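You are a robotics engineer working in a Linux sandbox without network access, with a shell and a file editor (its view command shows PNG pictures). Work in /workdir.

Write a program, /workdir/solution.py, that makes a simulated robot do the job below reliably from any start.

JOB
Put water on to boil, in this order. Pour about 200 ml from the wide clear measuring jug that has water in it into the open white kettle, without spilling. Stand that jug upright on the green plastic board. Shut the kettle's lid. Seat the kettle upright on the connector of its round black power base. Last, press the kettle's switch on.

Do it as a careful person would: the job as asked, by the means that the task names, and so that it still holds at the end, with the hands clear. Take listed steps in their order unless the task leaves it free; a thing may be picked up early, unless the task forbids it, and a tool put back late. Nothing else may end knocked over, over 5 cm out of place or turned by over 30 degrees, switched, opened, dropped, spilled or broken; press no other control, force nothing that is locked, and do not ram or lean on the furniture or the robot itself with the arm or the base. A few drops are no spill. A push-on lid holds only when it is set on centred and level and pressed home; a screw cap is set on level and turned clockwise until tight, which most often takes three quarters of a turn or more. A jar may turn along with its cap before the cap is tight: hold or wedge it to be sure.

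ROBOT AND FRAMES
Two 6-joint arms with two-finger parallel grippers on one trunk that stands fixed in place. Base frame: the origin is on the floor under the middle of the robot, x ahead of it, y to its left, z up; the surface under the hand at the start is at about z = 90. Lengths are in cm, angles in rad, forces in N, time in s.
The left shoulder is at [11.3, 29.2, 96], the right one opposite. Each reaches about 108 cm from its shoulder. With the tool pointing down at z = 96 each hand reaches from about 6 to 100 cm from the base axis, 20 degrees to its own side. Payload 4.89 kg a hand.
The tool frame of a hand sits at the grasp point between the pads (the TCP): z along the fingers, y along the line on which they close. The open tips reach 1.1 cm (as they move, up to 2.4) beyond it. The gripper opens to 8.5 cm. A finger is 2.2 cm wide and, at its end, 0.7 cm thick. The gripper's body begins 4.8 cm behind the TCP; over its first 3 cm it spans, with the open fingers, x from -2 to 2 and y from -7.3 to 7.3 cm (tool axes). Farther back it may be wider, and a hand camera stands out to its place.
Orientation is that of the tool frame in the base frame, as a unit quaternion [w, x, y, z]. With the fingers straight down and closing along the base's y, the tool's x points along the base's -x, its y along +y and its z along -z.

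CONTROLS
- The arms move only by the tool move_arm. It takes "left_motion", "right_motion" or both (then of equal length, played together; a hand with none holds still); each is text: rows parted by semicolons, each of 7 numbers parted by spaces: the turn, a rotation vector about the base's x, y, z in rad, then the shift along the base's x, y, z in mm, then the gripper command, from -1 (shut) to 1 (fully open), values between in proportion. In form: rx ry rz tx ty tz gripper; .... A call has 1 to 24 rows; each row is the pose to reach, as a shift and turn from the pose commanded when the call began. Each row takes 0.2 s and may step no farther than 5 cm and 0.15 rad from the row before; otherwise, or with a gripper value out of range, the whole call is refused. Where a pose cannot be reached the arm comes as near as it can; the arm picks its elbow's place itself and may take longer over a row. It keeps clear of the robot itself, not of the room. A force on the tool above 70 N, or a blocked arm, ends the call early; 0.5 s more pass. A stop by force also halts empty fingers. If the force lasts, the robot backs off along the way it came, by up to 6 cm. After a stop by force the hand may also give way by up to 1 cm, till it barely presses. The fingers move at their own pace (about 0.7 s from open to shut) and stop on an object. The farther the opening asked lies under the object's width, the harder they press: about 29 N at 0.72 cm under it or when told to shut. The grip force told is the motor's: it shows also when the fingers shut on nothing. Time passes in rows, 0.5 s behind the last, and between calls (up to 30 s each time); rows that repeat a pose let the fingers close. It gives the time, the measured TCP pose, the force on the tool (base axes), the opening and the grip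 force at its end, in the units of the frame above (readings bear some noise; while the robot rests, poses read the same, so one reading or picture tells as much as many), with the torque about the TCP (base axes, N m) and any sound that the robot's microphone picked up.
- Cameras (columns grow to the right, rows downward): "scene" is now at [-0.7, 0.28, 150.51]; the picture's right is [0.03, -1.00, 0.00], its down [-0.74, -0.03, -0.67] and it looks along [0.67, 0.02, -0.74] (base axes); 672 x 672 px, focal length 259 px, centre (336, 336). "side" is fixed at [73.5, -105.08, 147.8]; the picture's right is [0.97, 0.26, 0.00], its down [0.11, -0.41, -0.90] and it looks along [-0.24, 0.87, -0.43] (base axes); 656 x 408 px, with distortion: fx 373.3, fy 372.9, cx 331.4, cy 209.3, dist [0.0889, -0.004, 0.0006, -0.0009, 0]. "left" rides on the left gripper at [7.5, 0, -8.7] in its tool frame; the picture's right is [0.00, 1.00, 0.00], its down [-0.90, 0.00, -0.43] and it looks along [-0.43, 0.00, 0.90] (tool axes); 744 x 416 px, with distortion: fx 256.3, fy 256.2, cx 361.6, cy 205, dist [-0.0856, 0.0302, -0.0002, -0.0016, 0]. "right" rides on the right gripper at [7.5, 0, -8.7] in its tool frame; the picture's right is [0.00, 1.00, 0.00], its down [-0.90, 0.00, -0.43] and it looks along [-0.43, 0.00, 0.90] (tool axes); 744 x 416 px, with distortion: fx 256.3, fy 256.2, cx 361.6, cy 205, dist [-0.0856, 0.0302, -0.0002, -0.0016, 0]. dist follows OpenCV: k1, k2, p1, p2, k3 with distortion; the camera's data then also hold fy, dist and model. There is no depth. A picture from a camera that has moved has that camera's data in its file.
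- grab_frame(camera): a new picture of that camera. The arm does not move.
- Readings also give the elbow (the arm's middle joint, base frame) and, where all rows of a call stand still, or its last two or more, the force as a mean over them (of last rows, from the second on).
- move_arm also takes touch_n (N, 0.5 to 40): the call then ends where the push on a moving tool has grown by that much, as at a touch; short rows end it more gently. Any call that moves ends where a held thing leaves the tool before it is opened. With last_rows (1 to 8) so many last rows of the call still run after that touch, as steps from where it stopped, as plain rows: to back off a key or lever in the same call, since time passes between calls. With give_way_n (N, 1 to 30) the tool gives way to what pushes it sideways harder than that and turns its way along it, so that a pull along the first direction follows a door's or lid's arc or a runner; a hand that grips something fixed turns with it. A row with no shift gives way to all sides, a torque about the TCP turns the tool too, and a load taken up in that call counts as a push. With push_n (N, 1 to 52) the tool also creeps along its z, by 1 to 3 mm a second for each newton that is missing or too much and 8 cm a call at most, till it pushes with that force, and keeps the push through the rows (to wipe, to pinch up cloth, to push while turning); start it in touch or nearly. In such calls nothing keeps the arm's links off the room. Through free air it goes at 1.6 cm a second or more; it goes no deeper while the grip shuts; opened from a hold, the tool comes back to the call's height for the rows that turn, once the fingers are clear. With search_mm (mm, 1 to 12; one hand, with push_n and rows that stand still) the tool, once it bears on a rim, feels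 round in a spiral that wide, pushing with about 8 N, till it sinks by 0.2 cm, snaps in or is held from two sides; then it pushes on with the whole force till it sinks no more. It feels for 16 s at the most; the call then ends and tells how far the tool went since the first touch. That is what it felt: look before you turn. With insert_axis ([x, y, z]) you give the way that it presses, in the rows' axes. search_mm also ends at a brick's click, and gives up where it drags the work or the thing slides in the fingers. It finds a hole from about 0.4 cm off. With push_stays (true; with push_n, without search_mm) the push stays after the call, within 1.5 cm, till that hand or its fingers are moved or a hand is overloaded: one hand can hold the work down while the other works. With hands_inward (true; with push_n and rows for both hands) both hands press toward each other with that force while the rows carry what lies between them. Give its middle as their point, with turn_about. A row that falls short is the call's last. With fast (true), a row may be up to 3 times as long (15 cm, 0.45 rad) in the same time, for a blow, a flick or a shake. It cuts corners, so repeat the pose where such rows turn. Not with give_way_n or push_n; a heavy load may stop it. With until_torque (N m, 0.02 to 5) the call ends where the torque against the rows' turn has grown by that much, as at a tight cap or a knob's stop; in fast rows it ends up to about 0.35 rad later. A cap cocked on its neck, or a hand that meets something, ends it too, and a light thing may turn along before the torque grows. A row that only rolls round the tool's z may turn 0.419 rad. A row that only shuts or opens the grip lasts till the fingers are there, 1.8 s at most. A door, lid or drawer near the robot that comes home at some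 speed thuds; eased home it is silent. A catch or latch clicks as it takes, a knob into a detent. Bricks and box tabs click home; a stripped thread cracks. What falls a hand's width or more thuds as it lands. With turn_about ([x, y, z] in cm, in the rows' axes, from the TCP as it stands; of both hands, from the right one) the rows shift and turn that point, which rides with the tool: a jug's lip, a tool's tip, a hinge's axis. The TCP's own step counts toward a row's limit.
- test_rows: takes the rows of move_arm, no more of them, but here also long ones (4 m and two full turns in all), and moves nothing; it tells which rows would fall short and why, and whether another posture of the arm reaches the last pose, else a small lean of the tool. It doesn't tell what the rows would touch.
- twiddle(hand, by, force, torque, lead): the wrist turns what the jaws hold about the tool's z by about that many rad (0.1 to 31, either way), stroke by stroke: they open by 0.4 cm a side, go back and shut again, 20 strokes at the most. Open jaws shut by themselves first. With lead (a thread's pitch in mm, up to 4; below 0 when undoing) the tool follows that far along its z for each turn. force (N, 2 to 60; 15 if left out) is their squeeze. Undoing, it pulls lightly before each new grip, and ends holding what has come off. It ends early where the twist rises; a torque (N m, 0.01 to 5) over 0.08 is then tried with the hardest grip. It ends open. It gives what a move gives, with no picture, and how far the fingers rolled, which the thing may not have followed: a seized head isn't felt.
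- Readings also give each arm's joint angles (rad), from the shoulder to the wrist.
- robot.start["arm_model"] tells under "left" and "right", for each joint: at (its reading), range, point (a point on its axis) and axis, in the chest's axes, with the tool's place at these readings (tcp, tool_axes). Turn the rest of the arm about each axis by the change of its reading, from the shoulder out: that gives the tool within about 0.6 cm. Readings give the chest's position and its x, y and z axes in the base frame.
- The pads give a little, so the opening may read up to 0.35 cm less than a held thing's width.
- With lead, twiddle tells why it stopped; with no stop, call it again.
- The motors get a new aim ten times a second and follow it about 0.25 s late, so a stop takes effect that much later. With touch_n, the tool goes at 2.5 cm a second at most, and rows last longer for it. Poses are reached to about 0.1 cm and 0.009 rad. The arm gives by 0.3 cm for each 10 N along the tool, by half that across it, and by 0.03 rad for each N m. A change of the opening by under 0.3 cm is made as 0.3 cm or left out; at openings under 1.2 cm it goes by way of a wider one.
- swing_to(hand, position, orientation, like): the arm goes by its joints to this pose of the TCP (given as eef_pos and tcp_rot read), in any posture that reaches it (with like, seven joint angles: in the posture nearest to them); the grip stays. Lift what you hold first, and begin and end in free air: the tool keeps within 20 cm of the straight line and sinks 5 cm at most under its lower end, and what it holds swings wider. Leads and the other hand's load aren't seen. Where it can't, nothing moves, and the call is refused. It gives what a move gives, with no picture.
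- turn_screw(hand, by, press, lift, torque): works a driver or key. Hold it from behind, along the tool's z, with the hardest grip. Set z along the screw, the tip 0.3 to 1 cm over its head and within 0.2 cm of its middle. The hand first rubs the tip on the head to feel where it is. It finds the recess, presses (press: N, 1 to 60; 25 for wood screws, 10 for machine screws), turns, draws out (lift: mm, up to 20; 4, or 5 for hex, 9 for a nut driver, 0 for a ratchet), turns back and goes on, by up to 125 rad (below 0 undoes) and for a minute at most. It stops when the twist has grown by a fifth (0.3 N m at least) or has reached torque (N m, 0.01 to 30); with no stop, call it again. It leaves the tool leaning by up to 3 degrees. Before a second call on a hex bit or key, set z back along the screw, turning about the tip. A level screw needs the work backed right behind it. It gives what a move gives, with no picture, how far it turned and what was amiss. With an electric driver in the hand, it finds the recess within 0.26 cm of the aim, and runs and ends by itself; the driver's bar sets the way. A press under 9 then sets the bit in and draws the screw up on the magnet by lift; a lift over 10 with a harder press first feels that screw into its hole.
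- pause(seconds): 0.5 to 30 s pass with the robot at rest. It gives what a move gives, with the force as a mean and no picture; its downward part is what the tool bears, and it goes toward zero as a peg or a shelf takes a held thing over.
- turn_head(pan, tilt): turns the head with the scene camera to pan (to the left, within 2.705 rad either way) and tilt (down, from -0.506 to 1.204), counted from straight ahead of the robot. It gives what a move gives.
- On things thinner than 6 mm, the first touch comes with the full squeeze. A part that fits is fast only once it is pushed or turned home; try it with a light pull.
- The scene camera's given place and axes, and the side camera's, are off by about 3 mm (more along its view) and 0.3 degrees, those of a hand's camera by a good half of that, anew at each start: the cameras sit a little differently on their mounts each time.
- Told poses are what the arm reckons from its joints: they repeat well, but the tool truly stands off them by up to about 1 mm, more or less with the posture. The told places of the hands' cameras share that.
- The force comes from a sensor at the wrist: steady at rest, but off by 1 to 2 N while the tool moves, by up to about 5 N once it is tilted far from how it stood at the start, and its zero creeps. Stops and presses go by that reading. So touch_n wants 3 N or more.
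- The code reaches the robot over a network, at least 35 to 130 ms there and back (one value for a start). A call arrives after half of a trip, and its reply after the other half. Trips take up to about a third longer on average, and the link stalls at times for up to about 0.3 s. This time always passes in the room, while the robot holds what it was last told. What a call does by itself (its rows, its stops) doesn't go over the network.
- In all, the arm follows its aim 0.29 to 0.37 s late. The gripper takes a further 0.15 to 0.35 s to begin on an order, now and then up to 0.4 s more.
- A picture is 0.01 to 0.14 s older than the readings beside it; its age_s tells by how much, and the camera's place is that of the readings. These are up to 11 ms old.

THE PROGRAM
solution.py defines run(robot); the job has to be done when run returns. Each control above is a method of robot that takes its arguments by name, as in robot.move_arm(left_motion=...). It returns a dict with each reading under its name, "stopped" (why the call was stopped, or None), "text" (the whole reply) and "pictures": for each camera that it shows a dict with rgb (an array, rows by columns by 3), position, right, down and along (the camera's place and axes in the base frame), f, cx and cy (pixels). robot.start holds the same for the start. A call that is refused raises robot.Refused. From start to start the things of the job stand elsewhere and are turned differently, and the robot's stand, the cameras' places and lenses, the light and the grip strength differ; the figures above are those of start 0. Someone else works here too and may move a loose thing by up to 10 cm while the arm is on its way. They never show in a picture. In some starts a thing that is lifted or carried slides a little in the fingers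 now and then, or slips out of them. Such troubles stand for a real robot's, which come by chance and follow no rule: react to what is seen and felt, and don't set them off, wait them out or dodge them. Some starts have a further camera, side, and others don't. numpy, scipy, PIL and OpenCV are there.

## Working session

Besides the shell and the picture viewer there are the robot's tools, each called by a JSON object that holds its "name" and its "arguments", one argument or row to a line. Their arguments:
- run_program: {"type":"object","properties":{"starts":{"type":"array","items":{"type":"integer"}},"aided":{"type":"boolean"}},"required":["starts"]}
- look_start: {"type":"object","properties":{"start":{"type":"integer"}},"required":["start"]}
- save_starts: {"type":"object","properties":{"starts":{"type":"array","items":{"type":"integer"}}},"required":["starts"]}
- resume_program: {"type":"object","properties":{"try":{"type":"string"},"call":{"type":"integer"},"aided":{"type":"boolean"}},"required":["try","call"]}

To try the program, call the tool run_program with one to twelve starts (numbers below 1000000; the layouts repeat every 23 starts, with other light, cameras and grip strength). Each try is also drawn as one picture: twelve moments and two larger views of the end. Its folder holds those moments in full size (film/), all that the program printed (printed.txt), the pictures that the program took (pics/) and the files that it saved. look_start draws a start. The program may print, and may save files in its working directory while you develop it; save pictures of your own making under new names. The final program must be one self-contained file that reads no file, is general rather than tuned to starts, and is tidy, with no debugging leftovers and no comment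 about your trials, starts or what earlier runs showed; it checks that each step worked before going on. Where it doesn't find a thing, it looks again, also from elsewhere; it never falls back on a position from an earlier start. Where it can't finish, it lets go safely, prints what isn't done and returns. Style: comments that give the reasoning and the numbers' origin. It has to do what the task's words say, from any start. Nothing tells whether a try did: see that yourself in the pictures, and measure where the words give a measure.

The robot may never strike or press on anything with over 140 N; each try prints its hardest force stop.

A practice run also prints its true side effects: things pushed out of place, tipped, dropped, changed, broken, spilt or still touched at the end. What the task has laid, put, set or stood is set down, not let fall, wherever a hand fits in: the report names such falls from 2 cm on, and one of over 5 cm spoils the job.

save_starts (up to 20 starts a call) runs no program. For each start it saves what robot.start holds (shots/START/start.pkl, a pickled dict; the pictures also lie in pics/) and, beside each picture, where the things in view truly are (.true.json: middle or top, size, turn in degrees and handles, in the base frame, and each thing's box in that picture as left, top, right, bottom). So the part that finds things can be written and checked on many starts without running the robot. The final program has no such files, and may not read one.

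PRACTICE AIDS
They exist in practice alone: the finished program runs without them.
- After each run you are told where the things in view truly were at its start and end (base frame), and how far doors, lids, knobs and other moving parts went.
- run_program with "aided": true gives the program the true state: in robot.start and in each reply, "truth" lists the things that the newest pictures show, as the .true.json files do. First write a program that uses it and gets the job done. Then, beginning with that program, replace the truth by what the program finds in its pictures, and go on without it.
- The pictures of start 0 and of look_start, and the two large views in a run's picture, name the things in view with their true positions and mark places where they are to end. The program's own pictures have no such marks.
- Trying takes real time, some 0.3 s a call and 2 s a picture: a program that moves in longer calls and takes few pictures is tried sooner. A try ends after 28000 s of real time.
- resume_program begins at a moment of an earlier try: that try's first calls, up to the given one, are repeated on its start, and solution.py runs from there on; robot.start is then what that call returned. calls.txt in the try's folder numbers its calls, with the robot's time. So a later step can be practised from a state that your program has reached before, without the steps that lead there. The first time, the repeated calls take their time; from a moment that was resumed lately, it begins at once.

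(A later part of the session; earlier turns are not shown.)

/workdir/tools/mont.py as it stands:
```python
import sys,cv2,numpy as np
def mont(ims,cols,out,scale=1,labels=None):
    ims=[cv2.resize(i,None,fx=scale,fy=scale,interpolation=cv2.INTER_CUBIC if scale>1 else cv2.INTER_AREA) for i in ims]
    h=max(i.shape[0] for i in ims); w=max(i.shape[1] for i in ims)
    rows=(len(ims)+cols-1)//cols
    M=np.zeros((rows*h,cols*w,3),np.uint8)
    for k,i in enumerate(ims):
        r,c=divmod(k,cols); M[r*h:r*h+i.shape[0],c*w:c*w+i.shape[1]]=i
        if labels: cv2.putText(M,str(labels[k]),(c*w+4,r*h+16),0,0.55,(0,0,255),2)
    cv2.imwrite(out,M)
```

{"name": "run_program", "arguments": {
  "starts": [25,4,9,10,15,16,17,18,19,20,21,22]
}}

```text
start 25: the program ran to its end; ended at 500 s after 189 calls; force stops 0; side effects: none; picture: runs/021_start25/film.png
truly, at the start (base frame, cm): measuring jug middle [39.9, 8.7, 97.2], turned -150.0 degrees; kettle middle [44.3, 38.0, 99.8], turned -98.0 degrees; plastic board middle [43.8, -36.0, 90.5], turned -90.0 degrees; kettle lid middle [44.1, 35.8, 115.6], turned to 81.8 degrees (shut 0.0, open 82.0); kettle base middle [93.6, 4.2, 91.1], turned 86.0 degrees; kettle switch middle [34.4, 36.9, 92.2], turned to 0.0 degrees (shut 0.0, open 14.0)
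truly, at the end (base frame, cm): measuring jug middle [43.5, -34.9, 98.3], turned 106.0 degrees; kettle middle [90.7, 3.7, 101.4], turned -170.0 degrees; plastic board middle [43.8, -36.0, 90.5], turned -90.0 degrees; kettle lid middle [93.5, 4.1, 111.5], turned to -0.0 degrees (shut 0.0, open 82.0); kettle base middle [93.6, 4.2, 91.1], turned 86.0 degrees; kettle switch middle [86.8, 12.7, 92.9], turned to 13.5 degrees (shut 0.0, open 14.0)
truly, parts that move: kettle lid turns from 0 (shut) to 82 (open) degrees: 81.8 at the start, -0 to 81.8 on the way, -0 at the end; kettle switch turns from 0 (shut) to 14 (open) degrees: 0 at the start, 0 to 14 on the way, 13.5 at the end; dial turns from 0 (shut) to 355 (open) degrees: 0 at the start, 0 to 0 on the way, 0 at the end; kitchen scale tare button slides from 0 (shut) to 2 (open) mm: -0 at the start, -0 to -0 on the way, -0 at the end; blender speed dial turns from 0 (shut) to 120 (open) degrees: 0 at the start, 0 to 0 on the way, 0 at the end; blender drive turns from 0 (shut) to 180 (open) degrees: 0 at the start, 0 to 0 on the way, 0 at the end; top drawer slides from 0 (shut) to 420 (open) mm: 0 at the start, 0 to 0 on the way, 0 at the end; second drawer slides from 0 (shut) to 420 (open) mm: 0 at the start, 0 to 0 on the way, 0 at the end
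Poured about 204 of 244 ml.
Going on from a new look: the jug has slid in the fingers.
Going on from a new look: the jug has slid in the fingers.
Going on from a new look: the kettle has slipped out of the fingers.
The kettle is on.

start 4: the program ran to its end; ended at 68 s after 19 calls; force stops 0; side effects: measuring jug is still touched; picture: runs/021_start4/film.png
truly, at the start (base frame, cm): measuring jug middle [49.9, -11.7, 97.2], turned 174.0 degrees; kettle middle [49.4, 23.2, 99.8], turned 100.0 degrees; plastic board middle [53.8, -41.0, 90.5], turned -90.0 degrees; kettle lid middle [49.0, 25.3, 115.6], turned to 81.8 degrees (shut 0.0, open 82.0); kettle base middle [98.0, 3.8, 91.1], turned -90.0 degrees; kettle switch middle [58.5, 27.2, 92.2], turned to 0.0 degrees (shut 0.0, open 14.0)
truly, at the end (base frame, cm): measuring jug middle [47.8, -11.8, 98.9], turned -179.0 degrees; kettle middle [49.4, 23.2, 99.8], turned 100.0 degrees; plastic board middle [53.8, -41.0, 90.5], turned -90.0 degrees; kettle lid middle [49.0, 25.3, 115.6], turned to 81.8 degrees (shut 0.0, open 82.0); kettle base middle [98.0, 3.8, 91.1], turned -90.0 degrees; kettle switch middle [58.5, 27.2, 92.2], turned to 0.0 degrees (shut 0.0, open 14.0); porridge bowl middle [75.5, -11.5, 93.4], turned -90.0 degrees; used fork middle [75.0, 1.0, 91.1], turned -6.0 degrees; greasy spoon middle [75.0, 6.0, 90.9], turned 3.0 degrees; top drawer middle [62.5, -36.6, 77.4], slid to 0.0 (shut 0.0, open 42.0); used side plate middle [78.0, -32.0, 91.0], turned -90.0 degrees; mug of coffee middle [74.0, 16.5, 94.7], turned -120.0 degrees
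truly, parts that move: kettle lid turns from 0 (shut) to 82 (open) degrees: 81.8 at the start, 81.8 to 81.8 on the way, 81.8 at the end; kettle switch turns from 0 (shut) to 14 (open) degrees: 0 at the start, 0 to 0 on the way, 0 at the end; top drawer slides from 0 (shut) to 420 (open) mm: 0 at the start, 0 to 0 on the way, 0 at the end
Going on from a new look: the jug has slid in the fingers.
Going on from a new look: the jug has slid in the fingers.
Not done, since the arms have no way for the jug: pouring the water, standing the jug on the board, shutting the lid, seating the kettle, pressing the switch.
The hands are not clear, since there is no safe place for the jug.

start 9: the program ran to its end; ended at 410 s after 163 calls; force stops 0; side effects: none; picture: runs/021_start9/film.png
truly, at the start (base frame, cm): measuring jug middle [46.8, 1.3, 97.2], turned 164.0 degrees; kettle middle [44.2, 30.9, 99.8], turned -84.0 degrees; plastic board middle [47.5, -40.9, 90.5], turned -92.0 degrees; kettle lid middle [44.5, 28.7, 115.6], turned to 81.8 degrees (shut 0.0, open 82.0); kettle base middle [97.6, 7.5, 91.1], turned -152.0 degrees; kettle switch middle [34.8, 27.6, 92.2], turned to 0.0 degrees (shut 0.0, open 14.0)
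truly, at the end (base frame, cm): measuring jug middle [47.6, -31.5, 98.3], turned 105.0 degrees; kettle middle [94.7, 7.5, 101.4], turned 180.0 degrees; plastic board middle [47.5, -40.9, 90.5], turned -92.0 degrees; kettle lid middle [97.5, 7.4, 111.5], turned to -0.0 degrees (shut 0.0, open 82.0); kettle base middle [97.6, 7.5, 91.1], turned -152.0 degrees; kettle switch middle [92.4, 17.0, 92.9], turned to 14.0 degrees (shut 0.0, open 14.0)
truly, parts that move: kettle lid turns from 0 (shut) to 82 (open) degrees: 81.8 at the start, -0 to 81.8 on the way, -0 at the end; kettle switch turns from 0 (shut) to 14 (open) degrees: 0 at the start, 0 to 14 on the way, 14 at the end; dial turns from 0 (shut) to 355 (open) degrees: 0 at the start, 0 to 0 on the way, 0 at the end; kitchen scale tare button slides from 0 (shut) to 2 (open) mm: -0 at the start, -0 to -0 on the way, -0 at the end; blender speed dial turns from 0 (shut) to 120 (open) degrees: 0 at the start, 0 to 0 on the way, 0 at the end; blender drive turns from 0 (shut) to 180 (open) degrees: 0 at the start, 0 to 0 on the way, 0 at the end; top drawer slides from 0 (shut) to 420 (open) mm: 0 at the start, 0 to 0 on the way, 0 at the end; second drawer slides from 0 (shut) to 420 (open) mm: 0 at the start, 0 to 0 on the way, 0 at the end
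Poured about 196 of 248 ml.
The kettle is on.

start 10: the program ran to its end; ended at 410 s after 173 calls; force stops 0; side effects: none; picture: runs/021_start10/film.png
truly, at the start (base frame, cm): measuring jug middle [47.6, -3.7, 97.2], turned -17.0 degrees; kettle middle [44.3, 22.5, 99.8], turned -134.0 degrees; plastic board middle [48.8, -36.0, 90.5], turned -90.0 degrees; kettle lid middle [42.9, 20.9, 115.6], turned to 81.8 degrees (shut 0.0, open 82.0); kettle base middle [97.5, 14.1, 91.1], turned -16.0 degrees; kettle switch middle [35.7, 27.5, 92.2], turned to 0.0 degrees (shut 0.0, open 14.0)
truly, at the end (base frame, cm): measuring jug middle [49.3, -26.4, 98.3], turned 59.0 degrees; kettle middle [94.4, 13.6, 101.4], turned -170.0 degrees; plastic board middle [48.8, -36.0, 90.5], turned -90.0 degrees; kettle lid middle [97.2, 14.0, 111.5], turned to -0.0 degrees (shut 0.0, open 82.0); kettle base middle [97.5, 14.1, 91.1], turned -16.0 degrees; kettle switch middle [90.4, 22.6, 92.9], turned to 14.0 degrees (shut 0.0, open 14.0)
truly, parts that move: kettle lid turns from 0 (shut) to 82 (open) degrees: 81.8 at the start, -0 to 81.8 on the way, -0 at the end; kettle switch turns from 0 (shut) to 14 (open) degrees: 0 at the start, 0 to 14 on the way, 14 at the end; top drawer slides from 0 (shut) to 420 (open) mm: 0 at the start, 0 to 0 on the way, 0 at the end; dial turns from 0 (shut) to 355 (open) degrees: 0 at the start, 0 to 0 on the way, 0 at the end; blender speed dial turns from 0 (shut) to 120 (open) degrees: 0 at the start, 0 to 0 on the way, 0 at the end; kitchen scale tare button slides from 0 (shut) to 2 (open) mm: -0 at the start, -0 to -0 on the way, -0 at the end; blender drive turns from 0 (shut) to 180 (open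) degrees: 0 at the start, 0 to 0 on the way, 0 at the end; second drawer slides from 0 (shut) to 420 (open) mm: 0 at the start, 0 to 0 on the way, 0 at the end
Poured about 204 of 268 ml.
Going on from a new look: the left arm has no free way.
The kettle is on.

start 15: the program ran to its end; ended at 455 s after 178 calls; force stops 0; side effects: none; picture: runs/021_start15/film.png
truly, at the start (base frame, cm): measuring jug middle [43.7, -9.6, 97.2], turned -79.0 degrees; kettle middle [44.8, 31.9, 99.8], turned -84.0 degrees; plastic board middle [48.8, -41.0, 90.5], turned -90.0 degrees; kettle lid middle [45.1, 29.7, 115.6], turned to 81.8 degrees (shut 0.0, open 82.0); kettle base middle [92.2, 6.4, 91.1], turned -4.0 degrees; kettle switch middle [35.4, 28.5, 92.2], turned to 0.0 degrees (shut 0.0, open 14.0)
truly, at the end (base frame, cm): measuring jug middle [48.0, -35.3, 98.3], turned 105.0 degrees; kettle middle [89.1, 6.4, 101.4], turned -180.0 degrees; plastic board middle [48.8, -41.0, 90.5], turned -90.0 degrees; kettle lid middle [91.9, 6.3, 111.5], turned to -0.0 degrees (shut 0.0, open 82.0); kettle base middle [92.2, 6.4, 91.1], turned -4.0 degrees; kettle switch middle [86.7, 15.9, 92.9], turned to 14.0 degrees (shut 0.0, open 14.0)
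truly, parts that move: kettle lid turns from 0 (shut) to 82 (open) degrees: 81.8 at the start, -0 to 81.9 on the way, -0 at the end; kettle switch turns from 0 (shut) to 14 (open) degrees: 0 at the start, 0 to 14 on the way, 14 at the end; dial turns from 0 (shut) to 355 (open) degrees: 0 at the start, 0 to 0 on the way, 0 at the end; top drawer slides from 0 (shut) to 420 (open) mm: 0 at the start, 0 to 0 on the way, 0 at the end; blender speed dial turns from 0 (shut) to 120 (open) degrees: 0 at the start, 0 to 0 on the way, 0 at the end; blender drive turns from 0 (shut) to 180 (open) degrees: 0 at the start, 0 to 0 on the way, 0 at the end; kitchen scale tare button slides from 0 (shut) to 2 (open) mm: -0 at the start, -0 to -0 on the way, -0 at the end
Poured about 198 of 272 ml.
Going on from a new look: the jug has slid in the fingers.
Going on from a new look: the kettle has slid in the fingers.
The kettle is on.

start 16: the program ran to its end; ended at 408 s after 169 calls; force stops 0; side effects: none; picture: runs/021_start16/film.png
truly, at the start (base frame, cm): measuring jug middle [45.9, -12.0, 97.2], turned 95.0 degrees; kettle middle [43.5, 23.2, 99.8], turned -167.0 degrees; plastic board middle [46.2, -43.3, 90.5], turned -83.0 degrees; kettle lid middle [41.4, 22.6, 115.6], turned to 81.8 degrees (shut 0.0, open 82.0); kettle base middle [94.9, 1.1, 91.5], turned -108.0 degrees; kettle switch middle [39.0, 32.0, 92.2], turned to 0.0 degrees (shut 0.0, open 14.0); used side plate middle [73.0, -32.0, 91.0], turned -90.0 degrees; porridge bowl middle [70.5, -11.5, 93.4], turned -90.0 degrees
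truly, at the end (base frame, cm): measuring jug middle [47.4, -44.0, 98.3], turned -30.0 degrees; kettle middle [91.7, 1.6, 101.6], turned 169.0 degrees; plastic board middle [46.2, -43.3, 90.5], turned -83.0 degrees; kettle lid middle [94.0, 0.9, 111.8], turned to -0.0 degrees (shut 0.0, open 82.0); kettle base middle [94.6, 0.9, 91.4], turned -108.0 degrees; kettle switch middle [91.4, 11.6, 93.2], turned to 14.0 degrees (shut 0.0, open 14.0)
truly, parts that move: kettle lid turns from 0 (shut) to 82 (open) degrees: 81.8 at the start, -0 to 81.8 on the way, -0 at the end; kettle switch turns from 0 (shut) to 14 (open) degrees: 0 at the start, 0 to 14 on the way, 14 at the end; top drawer slides from 0 (shut) to 420 (open) mm: 0 at the start, 0 to 0 on the way, 0 at the end; dial turns from 0 (shut) to 355 (open) degrees: 0 at the start, 0 to 0 on the way, 0 at the end; blender speed dial turns from 0 (shut) to 120 (open) degrees: 0 at the start, 0 to 0 on the way, 0 at the end; second drawer slides from 0 (shut) to 420 (open) mm: 0 at the start, 0 to 0 on the way, 0 at the end; blender drive turns from 0 (shut) to 180 (open) degrees: 0 at the start, 0 to 0 on the way, 0 at the end
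Poured about 204 of 280 ml.
Going on from a new look: the jug has slid in the fingers.
The kettle is on.

start 17: the program ran to its end; ended at 343 s after 138 calls; force stops 0; side effects: none; picture: runs/021_start17/film.png
truly, at the start (base frame, cm): measuring jug middle [37.2, -6.4, 97.2], turned 173.0 degrees; kettle middle [43.9, 20.9, 99.8], turned -122.0 degrees; plastic board middle [43.8, -36.0, 90.5], turned -90.0 degrees; kettle lid middle [42.8, 19.0, 115.6], turned to 81.9 degrees (shut 0.0, open 82.0); kettle base middle [90.5, 7.4, 91.1], turned -44.0 degrees; kettle switch middle [34.4, 24.0, 92.2], turned to 0.0 degrees (shut 0.0, open 14.0)
truly, at the end (base frame, cm): measuring jug middle [43.1, -30.2, 98.3], turned 106.0 degrees; kettle middle [87.4, 6.9, 101.4], turned -170.0 degrees; plastic board middle [43.8, -36.0, 90.5], turned -90.0 degrees; kettle lid middle [90.2, 7.3, 111.5], turned to -0.0 degrees (shut 0.0, open 82.0); kettle base middle [90.5, 7.4, 91.1], turned -44.0 degrees; kettle switch middle [83.5, 15.9, 92.9], turned to 14.0 degrees (shut 0.0, open 14.0)
truly, parts that move: kettle lid turns from 0 (shut) to 82 (open) degrees: 81.9 at the start, -0 to 81.9 on the way, -0 at the end; kettle switch turns from 0 (shut) to 14 (open) degrees: 0 at the start, 0 to 14 on the way, 14 at the end; top drawer slides from 0 (shut) to 420 (open) mm: 0 at the start, 0 to 0 on the way, 0 at the end; dial turns from 0 (shut) to 355 (open) degrees: 0 at the start, 0 to 0 on the way, 0 at the end; blender speed dial turns from 0 (shut) to 120 (open) degrees: 0 at the start, 0 to 0 on the way, 0 at the end; blender drive turns from 0 (shut) to 180 (open) degrees: 0 at the start, 0 to 0 on the way, 0 at the end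; kitchen scale tare button slides from 0 (shut) to 2 (open) mm: -0 at the start, -0 to -0 on the way, -0 at the end; second drawer slides from 0 (shut) to 420 (open) mm: 0 at the start, 0 to 0 on the way, 0 at the end
Poured about 206 of 276 ml.
The kettle is on.

start 18: the program ran to its end; ended at 341 s after 143 calls; force stops 0; side effects: none; picture: runs/021_start18/film.png
truly, at the start (base frame, cm): measuring jug middle [44.1, -8.0, 97.2], turned -165.0 degrees; kettle middle [45.3, 22.4, 99.8], turned 0.0 degrees; plastic board middle [48.8, -41.0, 90.5], turned -90.0 degrees; kettle lid middle [47.5, 22.5, 115.6], turned to 82.0 degrees (shut 0.0, open 82.0); kettle base middle [95.5, 3.7, 91.1], turned 163.0 degrees; kettle switch middle [47.7, 12.7, 92.2], turned to 0.0 degrees (shut 0.0, open 14.0); used side plate middle [73.0, -32.0, 91.0], turned -90.0 degrees; porridge bowl middle [70.5, -11.5, 93.4], turned -90.0 degrees
truly, at the end (base frame, cm): measuring jug middle [47.2, -32.0, 98.3], turned 150.0 degrees; kettle middle [91.8, 4.3, 101.7], turned 180.0 degrees; plastic board middle [48.8, -41.0, 90.5], turned -90.0 degrees; kettle lid middle [93.9, 4.7, 112.0], turned to -0.0 degrees (shut 0.0, open 82.0); kettle base middle [95.5, 3.7, 91.1], turned 163.0 degrees; kettle switch middle [90.1, 13.4, 92.6], turned to 14.0 degrees (shut 0.0, open 14.0)
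truly, parts that move: kettle lid turns from 0 (shut) to 82 (open) degrees: 82 at the start, -0 to 82 on the way, -0 at the end; kettle switch turns from 0 (shut) to 14 (open) degrees: 0 at the start, 0 to 14 on the way, 14 at the end; top drawer slides from 0 (shut) to 420 (open) mm: 0 at the start, 0 to 0 on the way, 0 at the end; dial turns from 0 (shut) to 355 (open) degrees: 0 at the start, 0 to 0 on the way, 0 at the end; blender speed dial turns from 0 (shut) to 120 (open) degrees: 0 at the start, 0 to 0 on the way, 0 at the end; kitchen scale tare button slides from 0 (shut) to 2 (open) mm: -0 at the start, -0 to -0 on the way, -0 at the end
Poured about 204 of 294 ml.
The kettle is on.

start 19: the program ran to its end; ended at 292 s after 119 calls; force stops 0; side effects: none; picture: runs/021_start19/film.png
truly, at the start (base frame, cm): measuring jug middle [42.8, 0.1, 97.2], turned 2.0 degrees; kettle middle [44.2, 49.2, 99.8], turned 73.0 degrees; plastic board middle [48.8, -36.0, 90.5], turned -90.0 degrees; kettle lid middle [44.8, 51.3, 115.6], turned to 81.8 degrees (shut 0.0, open 82.0); kettle base middle [95.1, 6.0, 91.1], turned 83.0 degrees; kettle switch middle [54.2, 48.7, 92.2], turned to 0.0 degrees (shut 0.0, open 14.0)
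truly, at the end (base frame, cm): measuring jug middle [49.9, -26.7, 98.3], turned 45.0 degrees; kettle middle [92.0, 6.1, 101.4], turned -180.0 degrees; plastic board middle [48.8, -36.0, 90.5], turned -90.0 degrees; kettle lid middle [94.8, 6.1, 111.5], turned to -0.0 degrees (shut 0.0, open 82.0); kettle base middle [95.1, 6.0, 91.1], turned 83.0 degrees; kettle switch middle [89.7, 15.6, 92.9], turned to 14.0 degrees (shut 0.0, open 14.0)
truly, parts that move: kettle lid turns from 0 (shut) to 82 (open) degrees: 81.8 at the start, -0 to 81.8 on the way, -0 at the end; kettle switch turns from 0 (shut) to 14 (open) degrees: 0 at the start, 0 to 14 on the way, 14 at the end; dial turns from 0 (shut) to 355 (open) degrees: 0 at the start, 0 to 0 on the way, 0 at the end; top drawer slides from 0 (shut) to 420 (open) mm: 0 at the start, 0 to 0 on the way, 0 at the end; blender speed dial turns from 0 (shut) to 120 (open) degrees: 0 at the start, 0 to 0 on the way, 0 at the end; second drawer slides from 0 (shut) to 420 (open) mm: 0 at the start, 0 to 0 on the way, 0 at the end; kitchen scale tare button slides from 0 (shut) to 2 (open) mm: -0 at the start, -0 to -0 on the way, -0 at the end
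Poured about 204 of 262 ml.
The kettle is on.

start 20: the program ran to its end; ended at 354 s after 152 calls; force stops 0; side effects: none; picture: runs/021_start20/film.png
truly, at the start (base frame, cm): measuring jug middle [41.2, 16.6, 97.2], turned 122.0 degrees; kettle middle [46.1, 41.9, 99.8], turned 112.0 degrees; plastic board middle [48.8, -31.0, 90.5], turned -90.0 degrees; kettle lid middle [45.3, 43.9, 115.6], turned to 81.8 degrees (shut 0.0, open 82.0); kettle base middle [97.6, 26.3, 91.1], turned 96.0 degrees
truly, at the end (base frame, cm): measuring jug middle [49.1, -29.6, 98.3], turned 75.0 degrees; kettle middle [94.4, 25.8, 101.4], turned -170.0 degrees; plastic board middle [48.8, -31.0, 90.5], turned -90.0 degrees; kettle lid middle [97.2, 26.2, 111.5], turned to -0.0 degrees (shut 0.0, open 82.0); kettle base middle [97.6, 26.3, 91.1], turned 96.0 degrees; kettle switch middle [90.5, 34.8, 92.9], turned to 14.0 degrees (shut 0.0, open 14.0)
truly, parts that move: kettle lid turns from 0 (shut) to 82 (open) degrees: 81.8 at the start, -0 to 81.8 on the way, -0 at the end; dial turns from 0 (shut) to 355 (open) degrees: 0 at the start, 0 to 0 on the way, 0 at the end; kettle switch turns from 0 (shut) to 14 (open) degrees: 0 at the start, 0 to 14 on the way, 14 at the end; top drawer slides from 0 (shut) to 420 (open) mm: 0 at the start, 0 to 0 on the way, 0 at the end; second drawer slides from 0 (shut) to 420 (open) mm: 0 at the start, 0 to 0 on the way, 0 at the end; kitchen scale tare button slides from 0 (shut) to 2 (open) mm: -0 at the start, -0 to -0 on the way, -0 at the end; blender speed dial turns from 0 (shut) to 120 (open) degrees: 0 at the start, 0 to 0 on the way, 0 at the end; blender drive turns from 0 (shut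) to 180 (open) degrees: 0 at the start, 0 to 0 on the way, 0 at the end
Going on from a new look: the jug has slid in the fingers.
Going on from a new look: the jug has slid in the fingers.
Poured about 194 of 256 ml.
The kettle is on.

start 21: the program ran to its end; ended at 123 s after 42 calls; force stops 0; side effects: measuring jug is still touched; picture: runs/021_start21/film.png
truly, at the start (base frame, cm): measuring jug middle [41.5, -1.6, 97.2], turned 43.0 degrees; kettle middle [45.4, 42.5, 99.8], turned -18.0 degrees; plastic board middle [43.6, -33.6, 90.5], turned 90.0 degrees; kettle lid middle [47.5, 41.9, 115.6], turned to 81.8 degrees (shut 0.0, open 82.0); kettle base middle [96.1, 21.4, 91.1], turned -12.0 degrees; kettle switch middle [44.7, 32.6, 92.2], turned to 0.0 degrees (shut 0.0, open 14.0)
truly, at the end (base frame, cm): measuring jug middle [41.8, 2.3, 99.0], turned 180.0 degrees; kettle middle [45.4, 42.5, 99.8], turned -18.0 degrees; plastic board middle [43.6, -33.6, 90.5], turned 90.0 degrees; kettle lid middle [47.5, 41.9, 115.6], turned to 81.8 degrees (shut 0.0, open 82.0); kettle base middle [96.1, 21.4, 91.1], turned -12.0 degrees; kettle switch middle [44.7, 32.6, 92.2], turned to 0.0 degrees (shut 0.0, open 14.0); porridge bowl middle [70.5, -1.5, 93.4], turned -90.0 degrees; used fork middle [70.0, 11.0, 91.1], turned -6.0 degrees; greasy spoon middle [70.0, 16.0, 90.9], turned 3.0 degrees; mug of coffee middle [69.0, 26.5, 94.7], turned -120.0 degrees
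truly, parts that move: kettle lid turns from 0 (shut) to 82 (open) degrees: 81.8 at the start, 81.8 to 81.8 on the way, 81.8 at the end; kettle switch turns from 0 (shut) to 14 (open) degrees: 0 at the start, 0 to 0 on the way, 0 at the end; dial turns from 0 (shut) to 355 (open) degrees: 0 at the start, 0 to 0 on the way, 0 at the end; top drawer slides from 0 (shut) to 420 (open) mm: 0 at the start, 0 to 0 on the way, 0 at the end
Going on from a new look: the jug has slid in the fingers.
Going on from a new look: the jug has slid in the fingers.
Going on from a new look: the arm has stopped short with the jug.
Going on from a new look: the jug has slid in the fingers.
Not done, since the arms have no way for the jug: pouring the water, standing the jug on the board, shutting the lid, seating the kettle, pressing the switch.
The hands are not clear, since there is no safe place for the jug.

start 22: the program ran to its end; ended at 119 s after 46 calls; force stops 0; side effects: measuring jug tipped; spilled 225 ml or g; spilled 35 ml, which were soaked up; measuring jug was dropped, not set down; something was spilt; picture: runs/021_start22/film.png
truly, at the start (base frame, cm): measuring jug middle [44.9, -0.1, 97.2], turned 133.0 degrees; kettle middle [45.6, 41.2, 99.8], turned 128.0 degrees; plastic board middle [48.8, -36.0, 90.5], turned -90.0 degrees; kettle lid middle [44.2, 42.8, 115.6], turned to 81.8 degrees (shut 0.0, open 82.0); kettle base middle [96.8, 11.4, 91.1], turned -73.0 degrees; kettle switch middle [51.6, 49.0, 92.2], turned to 0.0 degrees (shut 0.0, open 14.0)
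truly, at the end (base frame, cm): measuring jug middle [43.0, 11.9, 94.8], turned 152.0 degrees; kettle middle [45.6, 41.2, 99.8], turned 128.0 degrees; plastic board middle [48.8, -36.0, 90.5], turned -90.0 degrees; kettle lid middle [44.2, 42.8, 115.6], turned to 81.8 degrees (shut 0.0, open 82.0); kettle base middle [96.8, 11.4, 91.1], turned -73.0 degrees; kettle switch middle [51.6, 49.0, 92.2], turned to 0.0 degrees (shut 0.0, open 14.0)
truly, parts that move: kettle lid turns from 0 (shut) to 82 (open) degrees: 81.8 at the start, 81.8 to 81.8 on the way, 81.8 at the end; kettle switch turns from 0 (shut) to 14 (open) degrees: 0 at the start, 0 to 0 on the way, 0 at the end; dial turns from 0 (shut) to 355 (open) degrees: 0 at the start, 0 to 0 on the way, 0 at the end
Going on from a new look: the jug has slipped out of the fingers.
Not done, since the jug cannot be found standing: pouring the water, standing the jug on the board, shutting the lid, seating the kettle, pressing the switch.
```

```bash
cd /workdir; cat runs/021_start22/calls.txt | head -32 | tr '\n' ';'; ls runs/021_start22/pics | grep png | tr '\n' ' '; cat tools/pm.py
```

```text
1 22.2 s move_arm;2 27.4 s move_arm;3 31.4 s move_arm;4 31.6 s grab_frame;5 31.7 s grab_frame;6 36.2 s move_arm;7 38.8 s move_arm;8 38.9 s grab_frame;9 41.2 s move_arm;10 46.0 s move_arm;11 46.1 s grab_frame;12 47.8 s move_arm;13 50.0 s move_arm;14 50.2 s grab_frame;15 54.6 s move_arm;16 57.2 s pause;17 57.4 s grab_frame;18 60.0 s move_arm;19 62.6 s pause;20 62.8 s grab_frame;21 65.2 s move_arm;22 67.8 s pause;23 68.0 s grab_frame;24 72.6 s move_arm;25 74.1 s move_arm;26 76.6 s move_arm;27 78.8 s move_arm;28 78.9 s grab_frame;29 79.1 s grab_frame;30 85.1 s move_arm;31 85.2 s grab_frame;32 85.3 s grab_frame;000_left.png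 000_right.png 000_scene.png 000_side.png 006_left.png 007_scene.png 011_left.png 015_left.png 018_left.png 022_left.png 026_left.png 030_left.png 037_left.png 038_scene.png 041_left.png 042_scene.png 045_left.png 046_scene.png 049_left.png 050_scene.png 053_right.png 054_scene.png 056_left.png 057_scene.png """pm.py run cols scale gamma idx..."""
import sys,glob; sys.path[:0]=['/workdir/tools']
from mont import *
run,cols,scale,gamma=sys.argv[1],int(sys.argv[2]),float(sys.argv[3]),float(sys.argv[4])
ims=[];lab=[]
for a in sys.argv[5:]:
    r,n=a.split(':') if ':' in a else (run,a)
    f=glob.glob(f'/workdir/runs/{r}*/pics/{int(n):03d}_*.png')[0]
    im=cv2.imread(f); ims.append((255*(im/255)**gamma).astype(np.uint8)); lab.append(a)
mont(ims,cols,'/workdir/viz/m1.png',scale,lab)
```

View /workdir/runs/021_start22/film.png

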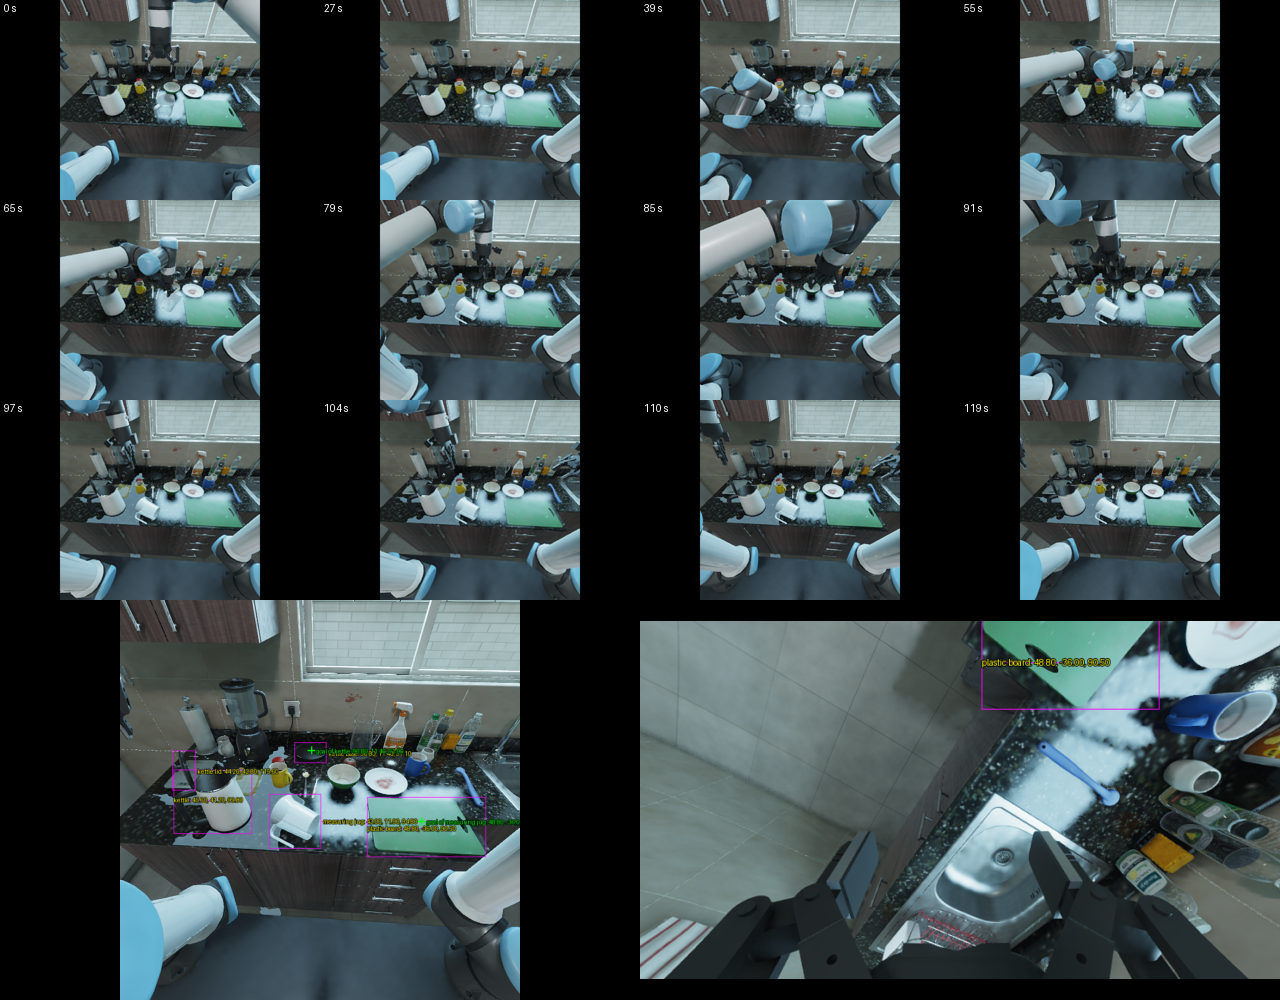

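```bash
cd /workdir; python tools/pm.py 021_start22 3 0.8 0.8 15 18 22 26 30 37; for s in 4 21 25; do echo == $s; cat runs/021_start$s/calls.txt | sed 's/ s move_arm/m/; s/ s grab_frame/G/; s/ s pause/P/' | tr '\n' ';' | cut -c1-2600; echo; ls runs/021_start$s/pics | grep png | sed 's/.png//' | tr '\n' ' '; echo; done
```

```text
== 4
1 21.0m;2 24.9m;3 24.9G;4 25.0G;5 34.6m;6 38.4m;7 42.2m;8 45.9m;9 46.0G;10 48.4m;11 53.3m;12 53.4G;13 55.8m;14 57.9m;15 58.0G;16 63.7m;17 63.8G;18 67.7m;19 67.8G;

000_left 000_right 000_scene 000_side 004_right 005_scene 012_left 016_left 020_left 023_left 025_left 
== 21
1 23.1m;2 28.2m;3 31.7m;4 31.7G;5 31.9G;6 39.7m;7 41.5m;8 41.5G;9 44.0m;10 49.0m;11 49.0G;12 51.4m;13 53.6m;14 53.7G;15 58.0m;16 60.5P;17 60.6G;18 63.5m;19 66.1P;20 66.2G;21 68.8m;22 71.4P;23 71.5G;24 81.0m;25 81.1G;26 84.1m;27 84.2G;28 92.6m;29 92.7G;30 99.7m;31 99.8G;32 103.9m;33 104.0G;34 108.2m;35 108.2G;36 112.0m;37 112.1G;38 115.9m;39 116.0G;40 119.4m;41 122.9m;42 123.0G;

000_left 000_right 000_scene 000_side 006_left 007_scene 011_left 015_left 018_left 022_left 026_left 030_left 033_left 035_left 038_left 041_left 043_left 046_left 048_left 051_left 055_left 
== 25
1 23.1m;2 26.9m;3 27.0G;4 27.2G;5 50.6m;6 54.9m;7 59.1m;8 59.2G;9 61.6m;10 66.7m;11 66.8G;12 68.5m;13 70.7m;14 70.8G;15 78.1m;16 80.7P;17 80.8G;18 83.7m;19 86.3P;20 86.4G;21 89.0m;22 91.7P;23 91.8G;24 97.8m;25 98.0G;26 98.8G;27 104.3m;28 104.5G;29 105.1G;30 111.8m;31 112.0G;32 112.8G;33 118.4m;34 118.6G;35 119.4G;36 125.8m;37 126.0G;38 126.7G;39 132.5m;40 132.6G;41 133.3G;42 140.2m;43 144.5m;44 148.7m;45 148.9G;46 149.0G;47 156.0m;48 160.2m;49 164.5m;50 168.2m;51 168.3G;52 168.5G;53 176.7m;54 176.8G;55 182.8m;56 182.9G;57 186.5m;58 186.6G;59 192.8P;60 192.9G;61 196.7m;62 199.5m;63 202.2P;64 202.3G;65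 205.3m;66 207.9P;67 208.0G;68 210.5m;69 213.1P;70 213.3G;71 222.3m;72 222.5G;73 226.1m;74 226.2G;75 228.7m;76 232.1m;77 233.5m;78 236.2m;79 236.3G;80 239.2m;81 239.3G;82 239.5G;83 242.9m;84 244.8m;85 244.9G;86 247.4m;87 252.2m;88 252.3G;89 254.3m;90 256.6m;91 256.7G;92 261.0m;93 261.2G;94 261.9G;95 266.9m;96 267.0G;97 270.7m;98 270.8G;99 271.4G;100 276.3m;101 276.4G;102 276.9G;103 281.9m;104 282.1G;105 282.6G;106 287.9m;107 288.0G;108 288.6G;109 294.9m;110 295.0G;111 295.5G;112 300.9m;113 301.0G;114 303.2m;115 303.3G;116 304.1G;117 308.6m;118 312.2m;119 313.8m;120 316.5m;121 316.6G;122 321.8m;123 326.0m;124 326.1G;125 326.3G;126 330.9m;127 334.8m;128 334.9G;129 340.2m;130 344.2m;131 345.9P;132 347.5m;133 347.7G;134 352.3m;135 354.1m;136 354.3G;137 356.6m;138 358.7m;139 358.8G;140 374.5m;141 374.7G;142 374.9G;143 380.3m;144 385.6m;145 385.8G;146 388.5m;147 393.3m;148 393.5G;149 395.4m;150 397.7m;151 397.8G;152 400.6m;153 402.2m;154 404.8m;155 413.0m;156 413.1G;157 413.3G;158 419.2m;159 421.4m;160 421.5G;161 424.6m;162 429.6m;163 429.8G;164 432.4m;165 434.7m;166 434.8G;167 438.4m;168 438.5G;169 442.1m;170 442.2G;171 446.1m;172 446.2G;173 449.9m;174 450.0G;175 453.8m;176 454.0G;177 457.5m;178 461.9m;179 464.3m;180 467.0m;181 467.1G;182 472.6m;183 477.2m;184 477.3G;185 484.1m;186 489.8m;187 492.2m;188 494.9P;189 500.2m;

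000_left 000_right 000_scene 000_side 004_left 005_scene 011_left 015_left 018_left 022_left 026_left 030_left 033_left 034_scene 037_left 038_scene 041_left 042_scene 044_left 045_scene 048_left 049_scene 051_left 052_scene 057_right 058_scene 064_scene 065_left 067_left 070_left 072_left 075_left 079_left 083_left 086_left 089_left 091_left 097_left 099_left 100_scene 103_left 107_left 110_left 112_left 113_scene 115_left 117_left 118_scene 120_left 121_scene 123_left 124_scene 126_left 127_scene 129_left 130_scene 132_left 134_left 135_scene 140_left 144_left 145_scene 148_left 154_left 157_left 160_left 163_left 164_scene 167_left 170_left 174_left 179_left 180_scene 183_left 186_left 189_left 192_left 194_left 196_left 198_left 200_left 206_left 209_left 
```

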